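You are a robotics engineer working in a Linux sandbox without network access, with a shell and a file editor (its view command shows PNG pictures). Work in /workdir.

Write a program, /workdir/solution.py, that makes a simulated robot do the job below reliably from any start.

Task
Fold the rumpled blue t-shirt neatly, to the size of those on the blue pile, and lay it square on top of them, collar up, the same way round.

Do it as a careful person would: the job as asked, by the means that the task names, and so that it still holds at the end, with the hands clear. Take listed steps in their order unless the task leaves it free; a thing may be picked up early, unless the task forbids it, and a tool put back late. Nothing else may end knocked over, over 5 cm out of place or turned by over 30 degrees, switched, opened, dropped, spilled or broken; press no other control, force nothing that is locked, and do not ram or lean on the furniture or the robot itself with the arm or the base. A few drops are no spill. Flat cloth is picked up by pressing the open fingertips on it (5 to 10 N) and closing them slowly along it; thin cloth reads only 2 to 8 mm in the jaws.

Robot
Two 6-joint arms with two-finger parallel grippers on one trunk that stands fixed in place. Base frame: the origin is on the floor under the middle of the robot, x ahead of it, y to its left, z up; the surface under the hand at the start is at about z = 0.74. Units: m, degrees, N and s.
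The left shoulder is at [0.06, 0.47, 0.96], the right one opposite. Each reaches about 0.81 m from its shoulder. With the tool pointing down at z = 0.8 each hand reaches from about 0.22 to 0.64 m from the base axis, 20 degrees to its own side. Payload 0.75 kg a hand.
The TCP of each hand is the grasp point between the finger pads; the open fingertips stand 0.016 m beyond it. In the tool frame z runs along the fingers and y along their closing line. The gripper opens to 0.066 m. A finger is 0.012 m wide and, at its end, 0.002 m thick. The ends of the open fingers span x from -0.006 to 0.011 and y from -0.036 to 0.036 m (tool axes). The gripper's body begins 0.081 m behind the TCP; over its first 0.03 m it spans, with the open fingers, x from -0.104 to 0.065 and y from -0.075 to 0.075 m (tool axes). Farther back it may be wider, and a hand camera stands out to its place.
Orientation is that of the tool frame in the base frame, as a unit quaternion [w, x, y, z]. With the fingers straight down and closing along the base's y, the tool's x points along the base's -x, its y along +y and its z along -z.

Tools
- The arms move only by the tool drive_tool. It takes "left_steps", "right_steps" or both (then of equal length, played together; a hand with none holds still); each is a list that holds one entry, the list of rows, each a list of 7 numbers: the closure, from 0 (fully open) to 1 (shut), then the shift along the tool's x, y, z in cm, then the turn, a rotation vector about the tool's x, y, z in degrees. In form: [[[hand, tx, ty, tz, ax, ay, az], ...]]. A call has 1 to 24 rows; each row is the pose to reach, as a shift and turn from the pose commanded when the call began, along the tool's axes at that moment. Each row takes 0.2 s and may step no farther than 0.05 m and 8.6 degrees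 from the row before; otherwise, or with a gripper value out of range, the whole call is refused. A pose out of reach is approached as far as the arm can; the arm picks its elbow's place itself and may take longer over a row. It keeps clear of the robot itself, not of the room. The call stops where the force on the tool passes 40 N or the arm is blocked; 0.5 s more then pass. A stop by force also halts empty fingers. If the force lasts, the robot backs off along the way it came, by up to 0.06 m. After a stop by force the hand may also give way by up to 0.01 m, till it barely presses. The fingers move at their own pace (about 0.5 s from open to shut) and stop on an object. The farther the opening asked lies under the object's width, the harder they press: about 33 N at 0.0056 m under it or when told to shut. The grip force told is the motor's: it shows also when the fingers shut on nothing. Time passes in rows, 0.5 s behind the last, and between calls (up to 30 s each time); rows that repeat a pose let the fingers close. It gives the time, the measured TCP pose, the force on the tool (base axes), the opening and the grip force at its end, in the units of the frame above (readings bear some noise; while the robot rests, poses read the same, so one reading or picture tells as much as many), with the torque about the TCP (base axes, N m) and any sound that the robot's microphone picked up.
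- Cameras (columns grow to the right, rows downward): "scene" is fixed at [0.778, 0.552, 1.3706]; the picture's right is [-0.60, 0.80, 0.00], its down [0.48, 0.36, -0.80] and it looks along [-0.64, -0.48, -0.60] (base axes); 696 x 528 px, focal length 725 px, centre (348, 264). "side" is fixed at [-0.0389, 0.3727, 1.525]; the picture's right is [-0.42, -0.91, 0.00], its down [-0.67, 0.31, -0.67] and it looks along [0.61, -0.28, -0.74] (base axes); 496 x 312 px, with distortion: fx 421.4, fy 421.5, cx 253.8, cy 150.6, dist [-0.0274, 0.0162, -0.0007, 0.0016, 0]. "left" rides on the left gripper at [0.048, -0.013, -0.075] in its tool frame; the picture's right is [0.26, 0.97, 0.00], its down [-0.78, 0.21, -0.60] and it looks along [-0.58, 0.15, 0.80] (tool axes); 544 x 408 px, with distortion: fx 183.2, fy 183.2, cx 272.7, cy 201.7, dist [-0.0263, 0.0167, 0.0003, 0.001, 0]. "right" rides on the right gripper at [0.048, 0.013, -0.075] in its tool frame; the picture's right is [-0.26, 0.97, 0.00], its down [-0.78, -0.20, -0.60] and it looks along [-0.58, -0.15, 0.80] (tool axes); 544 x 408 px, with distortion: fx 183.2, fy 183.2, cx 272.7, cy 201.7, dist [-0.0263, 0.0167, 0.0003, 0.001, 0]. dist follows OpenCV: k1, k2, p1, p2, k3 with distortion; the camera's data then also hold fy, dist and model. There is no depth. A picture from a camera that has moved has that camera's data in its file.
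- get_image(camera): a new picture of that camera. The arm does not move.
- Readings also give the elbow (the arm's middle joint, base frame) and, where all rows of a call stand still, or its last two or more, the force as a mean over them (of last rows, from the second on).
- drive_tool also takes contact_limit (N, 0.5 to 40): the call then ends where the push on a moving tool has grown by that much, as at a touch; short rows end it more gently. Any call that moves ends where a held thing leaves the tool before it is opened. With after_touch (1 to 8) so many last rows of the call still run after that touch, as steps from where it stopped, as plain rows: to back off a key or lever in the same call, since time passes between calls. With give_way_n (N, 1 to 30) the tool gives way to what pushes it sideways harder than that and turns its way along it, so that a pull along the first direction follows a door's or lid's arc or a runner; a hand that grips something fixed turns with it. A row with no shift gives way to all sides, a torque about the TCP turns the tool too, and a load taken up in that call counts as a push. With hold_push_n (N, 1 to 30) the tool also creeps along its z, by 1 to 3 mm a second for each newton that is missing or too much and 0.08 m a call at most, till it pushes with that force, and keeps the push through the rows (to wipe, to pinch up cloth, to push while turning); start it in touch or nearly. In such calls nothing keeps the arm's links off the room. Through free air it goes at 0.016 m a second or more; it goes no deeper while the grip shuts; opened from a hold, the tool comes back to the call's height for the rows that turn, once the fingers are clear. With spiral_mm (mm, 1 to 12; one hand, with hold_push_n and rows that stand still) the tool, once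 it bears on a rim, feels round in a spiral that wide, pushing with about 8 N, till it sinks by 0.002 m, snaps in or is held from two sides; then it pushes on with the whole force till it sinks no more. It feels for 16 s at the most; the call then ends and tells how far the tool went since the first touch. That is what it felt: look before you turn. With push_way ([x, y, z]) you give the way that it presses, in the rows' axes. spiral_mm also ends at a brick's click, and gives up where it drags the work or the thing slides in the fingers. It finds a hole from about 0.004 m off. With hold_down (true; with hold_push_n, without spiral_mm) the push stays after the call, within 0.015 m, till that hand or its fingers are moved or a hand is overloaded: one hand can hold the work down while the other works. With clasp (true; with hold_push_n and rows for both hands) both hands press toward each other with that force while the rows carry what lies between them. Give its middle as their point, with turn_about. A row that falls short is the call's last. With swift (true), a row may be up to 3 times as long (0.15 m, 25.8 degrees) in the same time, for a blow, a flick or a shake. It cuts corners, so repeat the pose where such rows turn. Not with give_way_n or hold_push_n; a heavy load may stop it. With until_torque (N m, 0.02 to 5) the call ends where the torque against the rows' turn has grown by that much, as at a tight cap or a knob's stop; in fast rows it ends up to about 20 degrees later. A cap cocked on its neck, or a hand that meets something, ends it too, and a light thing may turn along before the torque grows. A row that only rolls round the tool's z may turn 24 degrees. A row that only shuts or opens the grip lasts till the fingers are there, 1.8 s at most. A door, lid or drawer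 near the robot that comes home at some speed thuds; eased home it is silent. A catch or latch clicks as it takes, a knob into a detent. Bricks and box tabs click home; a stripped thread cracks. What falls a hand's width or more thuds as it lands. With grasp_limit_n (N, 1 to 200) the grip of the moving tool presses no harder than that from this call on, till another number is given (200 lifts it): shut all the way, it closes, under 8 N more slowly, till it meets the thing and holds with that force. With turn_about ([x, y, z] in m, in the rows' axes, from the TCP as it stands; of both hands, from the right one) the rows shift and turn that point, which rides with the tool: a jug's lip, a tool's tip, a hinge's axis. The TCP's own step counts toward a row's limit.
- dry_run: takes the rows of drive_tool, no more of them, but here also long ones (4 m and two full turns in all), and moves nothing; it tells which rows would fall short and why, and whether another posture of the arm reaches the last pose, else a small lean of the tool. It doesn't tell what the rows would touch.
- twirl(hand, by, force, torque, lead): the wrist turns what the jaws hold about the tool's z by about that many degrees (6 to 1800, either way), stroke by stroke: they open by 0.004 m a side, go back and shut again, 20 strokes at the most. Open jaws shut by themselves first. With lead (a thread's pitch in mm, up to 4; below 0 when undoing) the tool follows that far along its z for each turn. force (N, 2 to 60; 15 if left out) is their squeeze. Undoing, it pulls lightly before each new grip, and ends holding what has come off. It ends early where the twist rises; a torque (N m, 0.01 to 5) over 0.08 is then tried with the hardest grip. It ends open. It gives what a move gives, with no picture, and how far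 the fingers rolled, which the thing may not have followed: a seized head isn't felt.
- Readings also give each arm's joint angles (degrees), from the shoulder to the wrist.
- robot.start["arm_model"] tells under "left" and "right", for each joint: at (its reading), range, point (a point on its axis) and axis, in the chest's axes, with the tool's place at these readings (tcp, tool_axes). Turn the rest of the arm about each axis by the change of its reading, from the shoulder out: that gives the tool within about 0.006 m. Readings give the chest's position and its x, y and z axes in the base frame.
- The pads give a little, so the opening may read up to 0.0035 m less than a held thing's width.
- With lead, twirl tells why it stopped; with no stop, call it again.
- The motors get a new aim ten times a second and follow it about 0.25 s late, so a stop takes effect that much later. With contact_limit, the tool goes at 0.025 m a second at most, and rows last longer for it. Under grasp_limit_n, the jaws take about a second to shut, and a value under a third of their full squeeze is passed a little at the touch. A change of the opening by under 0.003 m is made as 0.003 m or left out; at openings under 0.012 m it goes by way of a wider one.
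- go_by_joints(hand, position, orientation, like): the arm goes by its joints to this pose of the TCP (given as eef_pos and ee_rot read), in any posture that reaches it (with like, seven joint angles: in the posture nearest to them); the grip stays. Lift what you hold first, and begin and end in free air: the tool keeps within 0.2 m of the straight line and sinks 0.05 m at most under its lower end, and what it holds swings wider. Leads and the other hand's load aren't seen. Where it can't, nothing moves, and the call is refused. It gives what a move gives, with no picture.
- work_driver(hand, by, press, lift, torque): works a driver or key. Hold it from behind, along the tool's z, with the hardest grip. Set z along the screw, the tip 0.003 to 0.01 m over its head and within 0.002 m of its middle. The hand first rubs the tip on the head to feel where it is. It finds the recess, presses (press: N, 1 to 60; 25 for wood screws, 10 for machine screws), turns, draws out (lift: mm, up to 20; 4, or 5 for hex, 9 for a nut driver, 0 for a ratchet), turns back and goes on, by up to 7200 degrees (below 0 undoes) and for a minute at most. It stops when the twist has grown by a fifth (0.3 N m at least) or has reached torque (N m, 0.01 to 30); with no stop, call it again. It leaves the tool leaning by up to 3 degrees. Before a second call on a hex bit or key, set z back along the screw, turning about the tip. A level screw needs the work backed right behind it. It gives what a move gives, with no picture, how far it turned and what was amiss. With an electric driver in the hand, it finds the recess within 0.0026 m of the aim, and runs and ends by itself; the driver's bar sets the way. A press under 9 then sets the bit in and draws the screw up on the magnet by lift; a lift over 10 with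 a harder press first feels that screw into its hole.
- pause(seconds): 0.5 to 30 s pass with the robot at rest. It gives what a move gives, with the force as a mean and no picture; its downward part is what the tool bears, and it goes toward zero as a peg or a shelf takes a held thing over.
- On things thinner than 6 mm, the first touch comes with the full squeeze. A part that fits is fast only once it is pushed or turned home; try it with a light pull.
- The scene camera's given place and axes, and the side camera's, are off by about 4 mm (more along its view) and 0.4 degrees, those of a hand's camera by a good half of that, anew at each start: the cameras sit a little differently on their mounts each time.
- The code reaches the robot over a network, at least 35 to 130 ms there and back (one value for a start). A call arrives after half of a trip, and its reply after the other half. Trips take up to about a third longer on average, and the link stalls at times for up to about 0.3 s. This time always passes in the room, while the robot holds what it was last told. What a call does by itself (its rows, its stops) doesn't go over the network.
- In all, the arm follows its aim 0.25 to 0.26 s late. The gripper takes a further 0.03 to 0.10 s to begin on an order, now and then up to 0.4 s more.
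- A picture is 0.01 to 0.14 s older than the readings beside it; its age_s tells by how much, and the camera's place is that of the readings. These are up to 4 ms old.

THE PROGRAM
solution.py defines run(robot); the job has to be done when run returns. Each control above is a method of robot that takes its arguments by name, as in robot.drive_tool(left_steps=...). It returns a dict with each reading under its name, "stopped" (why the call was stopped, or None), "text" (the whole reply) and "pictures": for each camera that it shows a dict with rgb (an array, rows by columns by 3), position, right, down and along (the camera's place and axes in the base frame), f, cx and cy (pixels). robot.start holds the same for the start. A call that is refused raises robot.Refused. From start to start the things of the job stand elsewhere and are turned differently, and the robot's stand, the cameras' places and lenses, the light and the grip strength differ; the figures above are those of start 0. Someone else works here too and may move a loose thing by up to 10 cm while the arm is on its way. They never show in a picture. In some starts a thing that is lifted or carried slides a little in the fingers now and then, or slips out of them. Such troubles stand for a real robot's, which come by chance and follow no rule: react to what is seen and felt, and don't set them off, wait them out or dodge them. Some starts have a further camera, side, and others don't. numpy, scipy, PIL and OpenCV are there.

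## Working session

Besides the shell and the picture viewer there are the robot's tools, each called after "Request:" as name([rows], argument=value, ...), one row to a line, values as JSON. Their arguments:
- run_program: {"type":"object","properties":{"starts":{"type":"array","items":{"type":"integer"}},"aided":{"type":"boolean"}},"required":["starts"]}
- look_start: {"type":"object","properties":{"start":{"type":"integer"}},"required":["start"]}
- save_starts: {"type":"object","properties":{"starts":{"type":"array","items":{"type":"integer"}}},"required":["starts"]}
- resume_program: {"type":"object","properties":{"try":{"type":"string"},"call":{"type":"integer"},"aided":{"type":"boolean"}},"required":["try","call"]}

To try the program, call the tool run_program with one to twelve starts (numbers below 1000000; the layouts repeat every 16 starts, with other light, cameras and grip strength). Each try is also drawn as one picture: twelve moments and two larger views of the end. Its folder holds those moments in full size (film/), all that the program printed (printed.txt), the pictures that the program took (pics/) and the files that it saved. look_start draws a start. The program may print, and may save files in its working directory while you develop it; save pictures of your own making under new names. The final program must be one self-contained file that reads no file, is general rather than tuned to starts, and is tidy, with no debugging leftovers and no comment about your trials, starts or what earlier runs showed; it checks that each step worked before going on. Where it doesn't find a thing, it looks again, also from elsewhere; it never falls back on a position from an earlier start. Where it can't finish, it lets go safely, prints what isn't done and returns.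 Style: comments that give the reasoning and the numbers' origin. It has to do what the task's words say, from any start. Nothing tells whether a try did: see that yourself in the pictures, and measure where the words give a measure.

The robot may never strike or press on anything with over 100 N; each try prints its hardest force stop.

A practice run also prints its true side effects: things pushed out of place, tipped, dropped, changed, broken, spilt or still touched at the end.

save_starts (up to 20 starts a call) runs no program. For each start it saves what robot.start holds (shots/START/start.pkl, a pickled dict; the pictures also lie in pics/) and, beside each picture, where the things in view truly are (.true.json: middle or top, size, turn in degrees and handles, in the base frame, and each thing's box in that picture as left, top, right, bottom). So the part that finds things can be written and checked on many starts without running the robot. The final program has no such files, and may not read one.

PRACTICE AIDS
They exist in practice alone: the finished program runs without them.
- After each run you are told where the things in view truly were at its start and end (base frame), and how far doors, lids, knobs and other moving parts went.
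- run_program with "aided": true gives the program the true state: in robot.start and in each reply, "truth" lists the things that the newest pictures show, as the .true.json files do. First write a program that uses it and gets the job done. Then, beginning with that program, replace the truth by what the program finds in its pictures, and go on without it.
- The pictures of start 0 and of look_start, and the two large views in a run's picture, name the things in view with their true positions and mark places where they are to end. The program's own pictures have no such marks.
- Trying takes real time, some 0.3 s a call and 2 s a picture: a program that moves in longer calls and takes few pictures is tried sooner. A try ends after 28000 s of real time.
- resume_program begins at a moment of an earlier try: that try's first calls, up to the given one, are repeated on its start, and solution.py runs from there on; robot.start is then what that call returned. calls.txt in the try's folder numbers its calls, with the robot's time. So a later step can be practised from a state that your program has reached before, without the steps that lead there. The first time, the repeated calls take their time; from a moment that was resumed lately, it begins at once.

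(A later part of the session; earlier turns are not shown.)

```bash
cd /workdir && cp -r src dev/src021 && python dev/stk.py 021 4
```

```text
021 s608 0.304 L 0.319 hem 0.039 hangs 3 | pile [ 0.43  -0.336] -77 true-mine [ 0.007 -0.002] -0.3 | neck [0.106 0.031] corners [-0.185 -0.133] [ 0.156 -0.132] [0.147 0.138] [-0.206  0.142] 0.824
021 s609 0.32 L 0.345 hem 0.016 hangs 1 | pile [ 0.446 -0.314] -80 true-mine [-0.004  0.002] 0.1 | neck [ 0.158 -0.027] corners [-0.176 -0.131] [ 0.14  -0.165] [0.165 0.116] [-0.161  0.141] 0.819
021 s610 0.307 L 0.333 hem 0.045 hangs 2 | pile [ 0.428 -0.328] -81 true-mine [ 0.001 -0.004] -0.3 | neck [ 0.156 -0.004] corners [-0.141 -0.154] [ 0.186 -0.126] [0.119 0.141] [-0.181  0.12 ] 0.833
021 s611 0.321 L 0.341 hem 0.033 hangs 1 | pile [ 0.431 -0.325] -84 true-mine [-0.005  0.005] 0.6 | neck [0.159 0.011] corners [-0.161 -0.128] [ 0.169 -0.178] [0.185 0.124] [-0.145  0.122] 0.825
021 s612 0.318 L 0.339 hem 0.009 hangs 3 | pile [ 0.423 -0.331] -75 true-mine [-0.002  0.001] 0.4 | neck [ 0.163 -0.004] corners [-0.153 -0.136] [ 0.167 -0.158] [0.166 0.11 ] [-0.157  0.127] 0.832
021 s613 0.319 L 0.34 hem 0.013 hangs 1 | pile [ 0.429 -0.318] -75 true-mine [ 0.005 -0.002] 0.0 | neck [ 0.18 -0.02] corners [-0.148 -0.136] [ 0.168 -0.156] [0.191 0.108] [-0.133  0.133] 0.821
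021 s614 0.305 L 0.345 hem 0.014 hangs 1 | pile [ 0.419 -0.31 ] -77 true-mine [ 0.009 -0.   ] -0.5 | neck [ 0.147 -0.018] corners [-0.179 -0.131] [ 0.139 -0.149] [0.146 0.107] [-0.185  0.13 ] 0.824
021 s615 0.312 L 0.348 hem 0.016 hangs 1 | pile [ 0.451 -0.33 ] -75 true-mine [0.001 0.002] -0.9 | neck [0.155 0.005] corners [-0.165 -0.146] [ 0.16  -0.143] [0.142 0.123] [-0.181  0.123] 0.833
021 s617 0.301 L 0.325 hem 0.032 hangs 2 | pile [ 0.421 -0.316] -78 true-mine [0.006 0.002] -0.5 | neck [ 0.13  -0.009] corners [-0.171 -0.151] [ 0.145 -0.156] [0.155 0.119] [-0.189  0.143] 0.83
021 s622 0.317 L 0.346 hem 0.03 hangs 1 | pile [ 0.438 -0.317] -78 true-mine [-0.001  0.004] 0.6 | neck [ 0.167 -0.023] corners [-0.164 -0.142] [ 0.171 -0.157] [0.161 0.121] [-0.133  0.139] 0.833
```

View /workdir/dev/v.png

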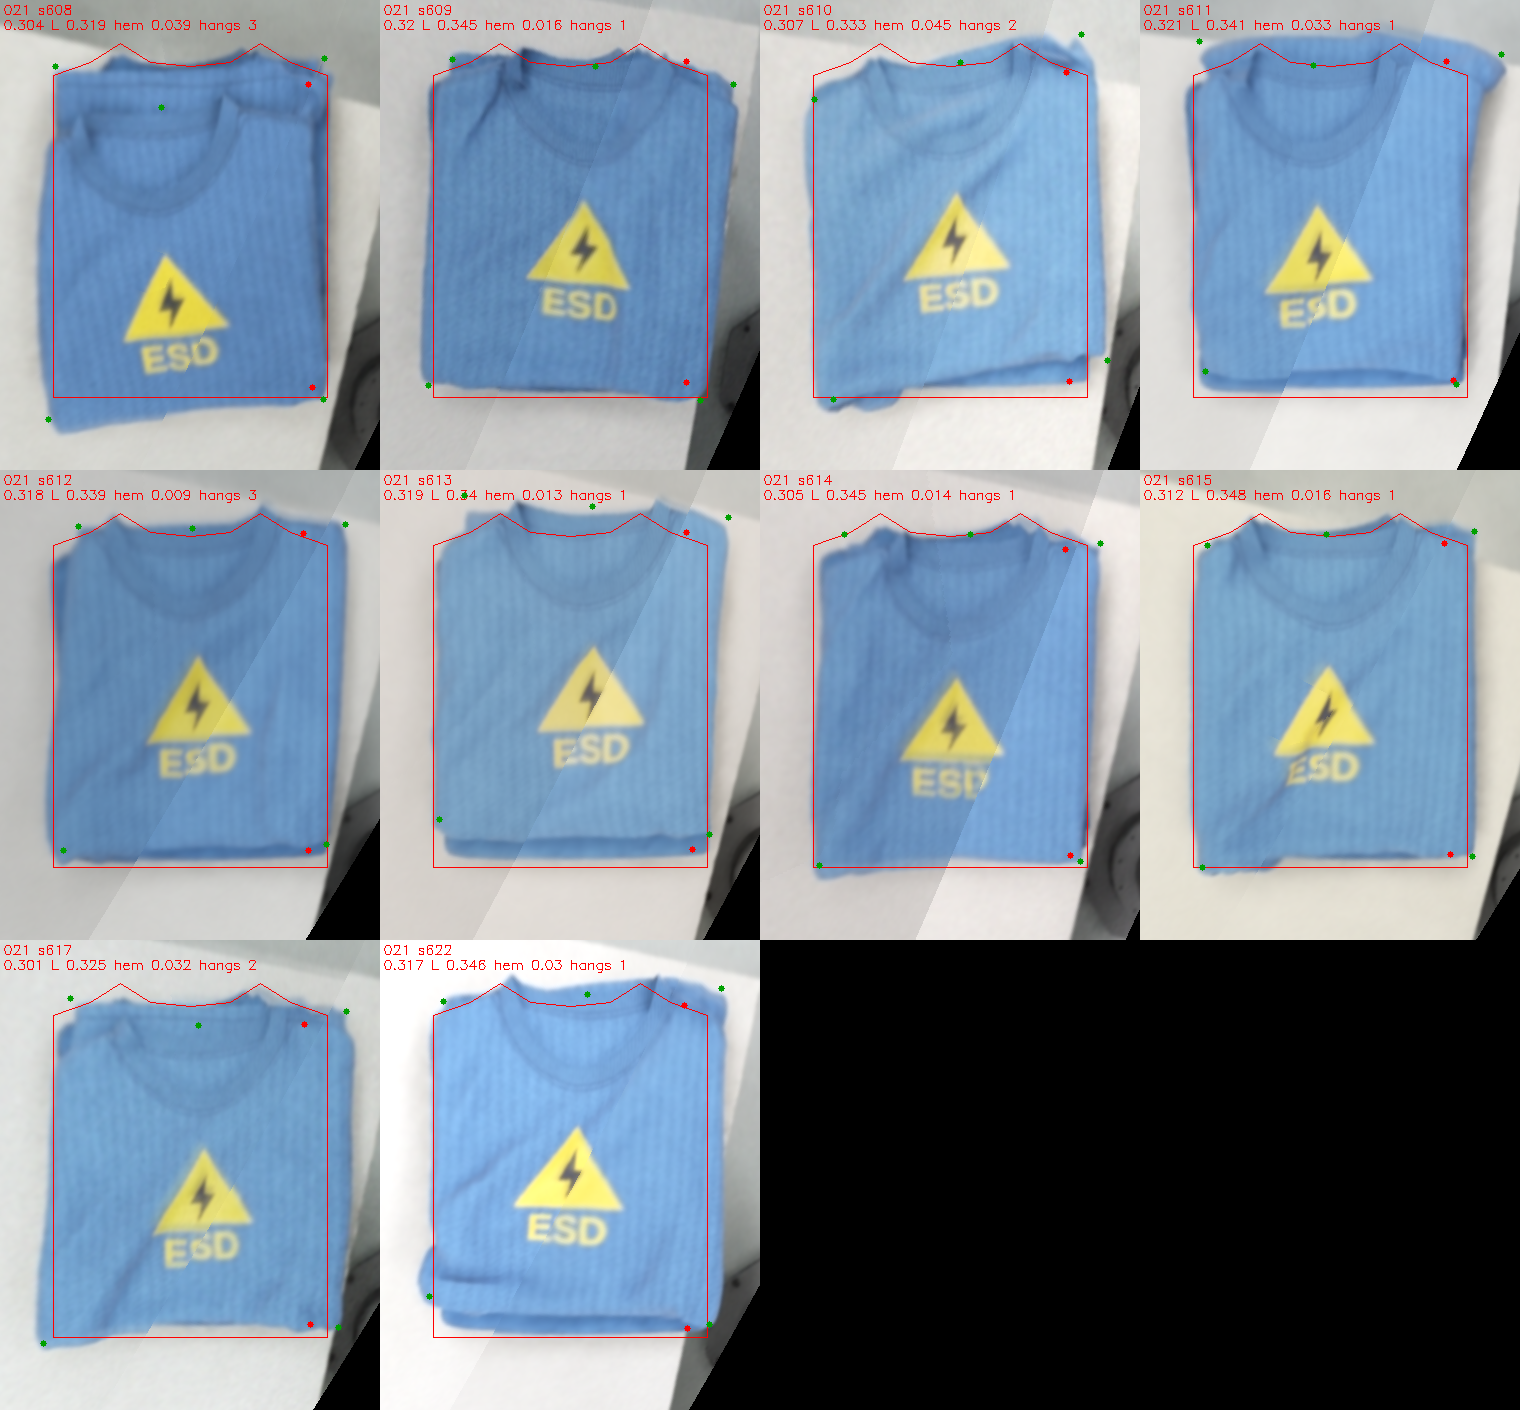

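```bash
cd /workdir && for s in 618 621 622 608; do echo == $s; grep -v -E "^(\[|    )" runs/021_start$s/dbg.txt | cut -c1-230; done
```

```text
== 618
variant 5
pile [ 0.507 -0.345] 1.0 score 0.8780867
pack foot [0.395 0.134] 6.0 0.40959117 width 0.494 collar [ 0.325 -0.023] 3.5 skew -0.298 clear 0.061982654 hem -0.073 foot [-0.003, 0.04, 0.04, -0.003, -0.0]
marks 1.186 [0.589 0.408] [ 0.473 -0.115] 0.535
pinch left [0.587 0.402] shift [0.004 0.002] agree 0.9949928
pinch right [ 0.473 -0.115] shift [-0.004  0.002] agree 0.9842977
neckline [ 0.547 -0.086] -82.5 0.391237
SETBACK the collar has not come to lie open
pile [ 0.507 -0.345] 1.0 score 0.8725978
pack foot [0.304 0.29 ] -1.0 0.7096865 width 0.494 collar [0.344 0.007] 10.0 skew 5.55 clear 0.07057572 hem -0.041 foot [-0.001, -0.0, 0.004, -0.02, -0.02]
marks -17.857 [0.749 0.434] [ 0.355 -0.049] 0.624
pinch left [0.746 0.429] shift [0.002 0.002] agree 0.99616
pinch right [ 0.355 -0.049] shift [0.002 0.002] agree 0.9977539
neckline [ 0.641 -0.066] -117.5 0.7047662
pinch left [0.468 0.111] shift [ 0.004 -0.   ] agree 0.99873537
half: fold 0.321 hem 0.63 upper 0.256 y {'right': -0.08484920048329786, 'left': 0.47015079951670213} out 0.235
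pile [ 0.507 -0.345] 1.0 score 0.8725477
pack foot [0.332 0.153] 4.5 0.8914911 width 0.494 collar [ 0.348 -0.02 ] 2.0 skew -0.63 clear 0.04605966 hem -0.005 foot [0.002, -0.0, 0.001, 0.0, 0.002]
== 621
variant 10
pile [ 0.514 -0.342] 1.0 score 0.8913533
pack foot [0.385 0.135] 13.5 0.38818994 width 0.494 collar [ 0.323 -0.024] -9.0 skew -6.607 clear 0.05744698 hem -0.046 foot [-0.002, 0.04, 0.04, -0.007, 0.001]
marks 9.215 [0.542 0.435] [ 0.496 -0.106] 0.543
pinch left [0.541 0.429] shift [-0.002 -0.   ] agree 0.99855715
pinch right [ 0.496 -0.106] shift [-0.006 -0.004] agree 0.98347485
neckline [ 0.599 -0.079] -80.5 0.90201557
   !! slack pinch left [ 0.355 -0.041  0.83 ] 1.0
pinch left [ 0.355 -0.041] shift [-0.002  0.004] agree 0.99505764
half: fold 0.329 hem 0.638 upper 0.256 y {'right': -0.09589750920466583, 'left': 0.45910249079533416} out 0.235
pile [ 0.514 -0.342] 1.0 score 0.8954366
pack foot [0.345 0.205] 1.0 0.90645635 width 0.483 collar [0.356 0.019] 2.5 skew 2.741 clear 0.1639044 hem -0.044 foot [-0.001, 0.002, 0.001, -0.003, -0.0]
push (array([0.1  , 0.137]), array([ 0., -1.]), 0.06999999999999999) goal [ 0.468 -0.315] -79.0 limit -0.144
pile [ 0.494 -0.41 ] -25.394 score 0.84592587
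push (array([-0.075, -0.137]), array([0., 1.]), 0.06999999999999999) goal [ 0.468 -0.315] -79.0 limit -0.144
pile [ 0.532 -0.353] -45.939 score 0.8486414
push (array([ 0.184, -0.03 ]), array([-1.,  0.]), 0.02) goal [ 0.468 -0.315] -79.0 limit -0.144
pile [ 0.517 -0.337] -48.787 score 0.8434237
push (array([ 0.184, -0.06 ]), array([-1.,  0.]), 0.039999999999999994) goal [ 0.468 -0.315] -79.0 limit -0.144
pile [ 0.489 -0.298] -58.679 score 0.8084912
push (array([0.1  , 0.137]), array([ 0., -1.]), 0.039999999999999994) goal [ 0.468 -0.315] -79.0 limit -0.144
pile [ 0.442 -0.314] -75.333 score 0.8383892
push (array([ 0.025, -0.137]), array([0., 1.]), 0.02) goal [ 0.468 -0.315] -79.0 limit -0.144
pile [ 0.463 -0.308] -72.876 score 0.8199461
push None goal [ 0.468 -0.315] -79.0 limit -0.144
pile [ 0.463 -0.308] -72.876 score 0.81804043
pack foot [0.344 0.206] 1.0 0.91149694 width 0.482 collar [0.356 0.019] 2.5 skew 2.741 clear 0.15855244 hem -0.044 foot [-0.001, 0.002, 0.002, -0.003, 0.002]
foot {'left': 0.008, 'right': 0.008} {'left': array([0.348, 0.41 ]), 'right': array([0.358, 0.002])}
pinch left [0.348 0.41 ] shift [-0.004 -0.004] agree 0.9880415
pinch right [0.358 0.002] shift [-0.    -0.002] agree 0.9974995
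pile [ 0.465 -0.308] -72.376 score 0.76162285
pack foot [0.364 0.186] -21.5 0.93343455 width 0.488 collar [ 0.355 -0.002] 0.0 skew -0.161 clear 0.25336272 hem -0.0 foot [0.005, 0.001, -0.0, 0.0, 0.003]
foot {'left': 0.023199357711797042, 'right': 0.02416926329828256} {'left': array([0.467, 0.368]), 'right': array([ 0.314, -0.017])}
pinch left [0.467 0.368] shift [-0.006 -0.002] agree 0.9887457
pinch right [ 0.314 -0.017] shift [ 0.002 -0.002] agree 0.99753624
pile [ 0.465 -0.308] -72.376 score 0.77944076
pack foot [0.364 0.177] -21.0 0.92361325 width 0.487 collar [0.337 0.   ] -1.5 skew -0.738 clear 0.43375656 hem 0.006 foot [0.005, -0.001, -0.001, -0.002, 0.003]
pinch right [ 0.616 -0.048] shift [-0.     0.004] agree 0.96435124
pinch left [0.32  0.044] shift [-0.002 -0.   ] agree 0.999015
span 0.319 L 0.337 hem 0.006 hangs 2
SETBACK the shirt has left the left hand
REFUSED release go_by_joints it found no way there; nothing moved
pile [ 0.463 -0.306] -72.376 score 0.66069996
pack foot [ 0.356 -0.069] -19.0 0.5470876 width 0.48 collar [0.361 0.035] 4.0 skew 4.817 clear 0.048745938 hem -0.344 foot [0.005, -0.003, 0.003, 0.04, 0.04]
push (array([ 0.1  , -0.137]), array([0., 1.]), 0.07999999999999999) goal [ 0.514 -0.342] 1.0 limit inf
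pile [ 0.543 -0.271] -43.569 score 0.67328376
push (array([-0.1  ,  0.137]), array([ 0., -1.]), 0.06999999999999999) goal [ 0.514 -0.342] 1.0 limit inf
pile [ 0.513 -0.345] -15.675 score 0.7035734
push (array([ 0.1  , -0.137]), array([0., 1.]), 0.02) goal [ 0.514 -0.342] 1.0 limit inf
pile [ 0.519 -0.328] -8.848 score 0.7143364
push (array([-0.1  ,  0.137]), array([ 0., -1.]), 0.02) goal [ 0.514 -0.342] 1.0 limit inf
pile [ 0.521 -0.358] 0.478 score 0.72197163
push None goal [ 0.514 -0.342] 1.0 limit inf
marks 23.938 [0.493 0.141] [ 0.597 -0.216] 0.373
pinch left [0.494 0.135] shift [-0.03 -0.03] agree 0.8954289
pinch right [ 0.597 -0.216] shift [0.03 0.03] agree 0.91631097
SETBACK stopped in row 2 (right hand): the force on the tool passed its limit at 40 N (the readings are from after the stop); the commanded pose is now the measured one
pile [ 0.533 -0.351] 1.978 score 0.7199079
pack foot [ 0.306 -0.171] 10.5 0.46765018 width 0.455 collar [ 0.293 -0.026] -8.5 skew -6.746 clear 0.07733341 hem -0.251 foot [0.04, -0.006, 0.001, 0.002, 0.04]
== 622
variant 7
pile [ 0.509 -0.348] 1.5 score 0.83731306
pack foot [0.386 0.157] 3.5 0.38946712 width 0.494 collar [ 0.326 -0.027] 2.5 skew -1.083 clear 0.04708822 hem -0.07 foot [-0.003, 0.04, 0.04, -0.006, -0.001]
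marks -1.054 [0.594 0.423] [ 0.454 -0.1  ] 0.542
pinch left [0.592 0.417] shift [-0.     0.002] agree 0.9941034
pinch right [ 0.454 -0.1  ] shift [-0.004 -0.002] agree 0.97858196
neckline [ 0.561 -0.085] -84.0 0.84065443
pinch left [ 0.319 -0.032] shift [-0.002 -0.   ] agree 0.98068154
half: fold 0.322 hem 0.631 upper 0.256 y {'right': -0.08553053399172927, 'left': 0.4694694660082707} out 0.235
pile [ 0.509 -0.348] 1.5 score 0.8351243
pack foot [0.331 0.219] 3.0 0.8919232 width 0.487 collar [ 0.351 -0.019] -5.5 skew -4.313 clear 0.14941308 hem -0.016 foot [-0.0, -0.002, 0.003, -0.0, 0.002]
push (array([0.1  , 0.137]), array([ 0., -1.]), 0.06) goal [ 0.465 -0.315] -79.0 limit -0.142
pile [ 0.5   -0.407] -19.48 score 0.7421456
push (array([-0.1  , -0.137]), array([0., 1.]), 0.06999999999999999) goal [ 0.465 -0.315] -79.0 limit -0.142
pile [ 0.534 -0.351] -43.874 score 0.86697066
push (array([ 0.184, -0.06 ]), array([-1.,  0.]), 0.06) goal [ 0.465 -0.315] -79.0 limit -0.142
pile [ 0.495 -0.298] -59.962 score 0.8280448
push (array([0.1  , 0.137]), array([ 0., -1.]), 0.039999999999999994) goal [ 0.465 -0.315] -79.0 limit -0.142
SETBACK stopped in row 4 (right hand): the force on the tool passed its limit at 40 N (the readings are from after the stop); the commanded pose is now the measured one
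pile [ 0.438 -0.317] -77.616 score 0.8586326
pack foot [0.332 0.219] 3.0 0.8951526 width 0.486 collar [ 0.35  -0.013] -3.5 skew -2.787 clear 0.1410825 hem -0.02 foot [0.0, -0.001, 0.003, -0.002, -0.001]
foot {'left': 0.008, 'right': 0.008} {'left': array([0.33 , 0.425]), 'right': array([0.35 , 0.014])}
pinch left [0.33  0.425] shift [ 0.002 -0.002] agree 0.98913735
pinch right [0.35  0.014] shift [ 0.004 -0.002] agree 0.9946926
pile [ 0.438 -0.317] -77.616 score 0.7923723
pack foot [0.355 0.196] -21.5 0.9335421 width 0.487 collar [ 0.346 -0.012] -3.0 skew -2.525 clear 0.55475736 hem 0.03 foot [-0.002, 0.0, -0.002, -0.002, -0.001]
pinch right [ 0.606 -0.044] shift [ 0.008 -0.002] agree 0.99491495
pinch left [0.305 0.052] shift [ 0.014 -0.004] agree 0.99128616
span 0.317 L 0.346 hem 0.03 hangs 1
laid on [ 0.438 -0.317] -77.616
stack [ 0.003 -0.001] -4.5 0.6147924 overhang 0.018
push (array([-0.17, -0.09]), array([1., 0.]), 0.06) goal [ 0.509 -0.348] 1.5 limit inf
pile [ 0.469 -0.369] -54.983 score 0.4318868
push (array([ 0.1  , -0.137]), array([0., 1.]), 0.09) goal [ 0.509 -0.348] 1.5 limit inf
pile [ 0.541 -0.339] -17.5 score 0.44591615
push (array([ 0.184, -0.09 ]), array([-1.,  0.]), 0.02) goal [ 0.509 -0.348] 1.5 limit inf
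pile [ 0.541 -0.34 ] -18.5 score 0.45908636
push (array([ 0.184, -0.09 ]), array([-1.,  0.]), 0.02) goal [ 0.509 -0.348] 1.5 limit inf
pile [ 0.538 -0.34 ] -19.044 score 0.46129665
push (array([ 0.184, -0.09 ]), array([-1.,  0.]), 0.02) goal [ 0.509 -0.348] 1.5 limit inf
pile [ 0.537 -0.339] -20.088 score 0.45500702
push (array([ 0.184, -0.06 ]), array([-1.,  0.]), 0.02) goal [ 0.509 -0.348] 1.5 limit inf
pile [ 0.529 -0.336] -22.784 score 0.45299932
push (array([-0.1  ,  0.137]), array([ 0., -1.]), 0.039999999999999994) goal [ 0.509 -0.348] 1.5 limit inf
pile [ 0.501 -0.365] -3.0 score 0.5013021
stack [ 0.01  -0.012] -5.5 0.6527782 overhang 0.025
== 608
variant 0
pile [ 0.46  -0.288] 1.5 score 0.89902943
pack foot [0.293 0.204] 4.0 0.42678604 width 0.494 collar [ 0.324 -0.025] 2.5 skew -0.928 clear 0.06737051 hem -0.07 foot [-0.004, 0.04, 0.04, -0.0, 0.0]
marks -0.111 [0.497 0.472] [ 0.361 -0.041] 0.53
pinch left [0.495 0.466] shift [ 0.002 -0.002] agree 0.99776506
pinch right [ 0.361 -0.041] shift [-0.006  0.006] agree 0.98484343
neckline [ 0.535 -0.091] -86.0 0.810437
pinch left [ 0.295 -0.03 ] shift [0.004 0.002] agree 0.99596626
half: fold 0.29 hem 0.599 upper 0.256 y {'right': -0.04273076403747461, 'left': 0.5122692359625254} out 0.235
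pile [ 0.46  -0.288] 1.5 score 0.89413327
pack foot [0.301 0.259] -1.5 0.79101264 width 0.467 collar [0.322 0.025] 3.0 skew 3.749 clear 0.21353614 hem 0.007 foot [0.004, 0.005, -0.003, 0.004, 0.01]
push (array([0.1  , 0.137]), array([ 0., -1.]), 0.06999999999999999) goal [ 0.447 -0.315] -79.0 limit -0.092
pile [ 0.442 -0.363] -25.394 score 0.8215297
push (array([-0.1  , -0.137]), array([0., 1.]), 0.09) goal [ 0.447 -0.315] -79.0 limit -0.092
pile [ 0.508 -0.303] -55.114 score 0.88892406
push (array([0.075, 0.137]), array([ 0., -1.]), 0.06999999999999999) goal [ 0.447 -0.315] -79.0 limit -0.092
pile [ 0.43  -0.336] -76.659 score 0.87550056
push None goal [ 0.447 -0.315] -79.0 limit -0.092
pile [ 0.43  -0.336] -76.159 score 0.8746603
pack foot [0.301 0.258] -1.5 0.7897848 width 0.469 collar [0.326 0.025] 2.5 skew 3.488 clear 0.22480087 hem 0.004 foot [0.002, 0.005, -0.003, 0.003, 0.01]
foot {'left': 0.008, 'right': 0.008} {'left': array([0.316, 0.455]), 'right': array([0.314, 0.06 ])}
pinch left [0.316 0.455] shift [-0.004 -0.008] agree 0.96668327
pinch right [0.314 0.06 ] shift [-0.004  0.006] agree 0.9953254
pile [ 0.43  -0.336] -76.659 score 0.86563873
pack foot [0.348 0.199] -22.0 0.8795485 width 0.477 collar [0.332 0.028] 2.5 skew 3.64 clear 0.49115044 hem 0.029 foot [0.002, 0.0, -0.001, 0.0, 0.006]
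foot {'left': 0.008, 'right': 0.024981442171725876} {'left': array([0.433, 0.382]), 'right': array([0.301, 0.001])}
pinch left [0.433 0.382] shift [-0.01  -0.006] agree 0.9736045
pinch right [0.301 0.001] shift [-0.004  0.006] agree 0.99885565
pile [ 0.43  -0.336] -76.159 score 0.87286496
pack foot [0.344 0.198] -18.0 0.8629025 width 0.467 collar [0.321 0.016] 0.0 skew 1.428 clear 0.3947671 hem 0.036 foot [0.003, 0.002, -0.0, 0.002, 0.001]
foot {'left': 0.008, 'right': 0.014399952120607462} {'left': array([0.416, 0.381]), 'right': array([0.298, 0.006])}
pinch left [0.416 0.381] shift [-0.008 -0.002] agree 0.99247265
pinch right [0.298 0.006] shift [-0.004  0.006] agree 0.9864527
pile [ 0.43  -0.336] -76.659 score 0.8668899
pack foot [0.341 0.195] -21.0 0.8767233 width 0.468 collar [0.319 0.008] 0.0 skew 0.718 clear 0.34428355 hem 0.039 foot [0.002, -0.001, -0.0, -0.0, -0.001]
pinch right [ 0.582 -0.017] shift [-0.002 -0.   ] agree 0.99725103
pinch left [0.302 0.069] shift [-0.     0.002] agree 0.9846248
span 0.304 L 0.319 hem 0.039 hangs 3
laid on [ 0.43  -0.336] -76.659
stack [-0.063  0.019] 7.0 0.67808104 overhang 0.034
push (array([ 0.1  , -0.137]), array([0., 1.]), 0.09) goal [ 0.46  -0.288] 1.5 limit inf
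pile [ 0.505 -0.279] -42.939 score 0.5113837
push (array([0.184, 0.06 ]), array([-1.,  0.]), 0.049999999999999996) goal [ 0.46  -0.288] 1.5 limit inf
pile [ 0.45  -0.244] -32.699 score 0.5030171
push (array([ 0.075, -0.137]), array([0., 1.]), 0.039999999999999994) goal [ 0.46  -0.288] 1.5 limit inf
pile [ 0.465 -0.203] -19.459 score 0.52226543
push (array([-0.075,  0.137]), array([ 0., -1.]), 0.07999999999999999) goal [ 0.46  -0.288] 1.5 limit inf
pile [ 0.452 -0.276] 3.022 score 0.52042365
push None goal [ 0.46  -0.288] 1.5 limit inf
stack [-0.06 -0.  ] 11.5 0.813966 overhang 0.039
```

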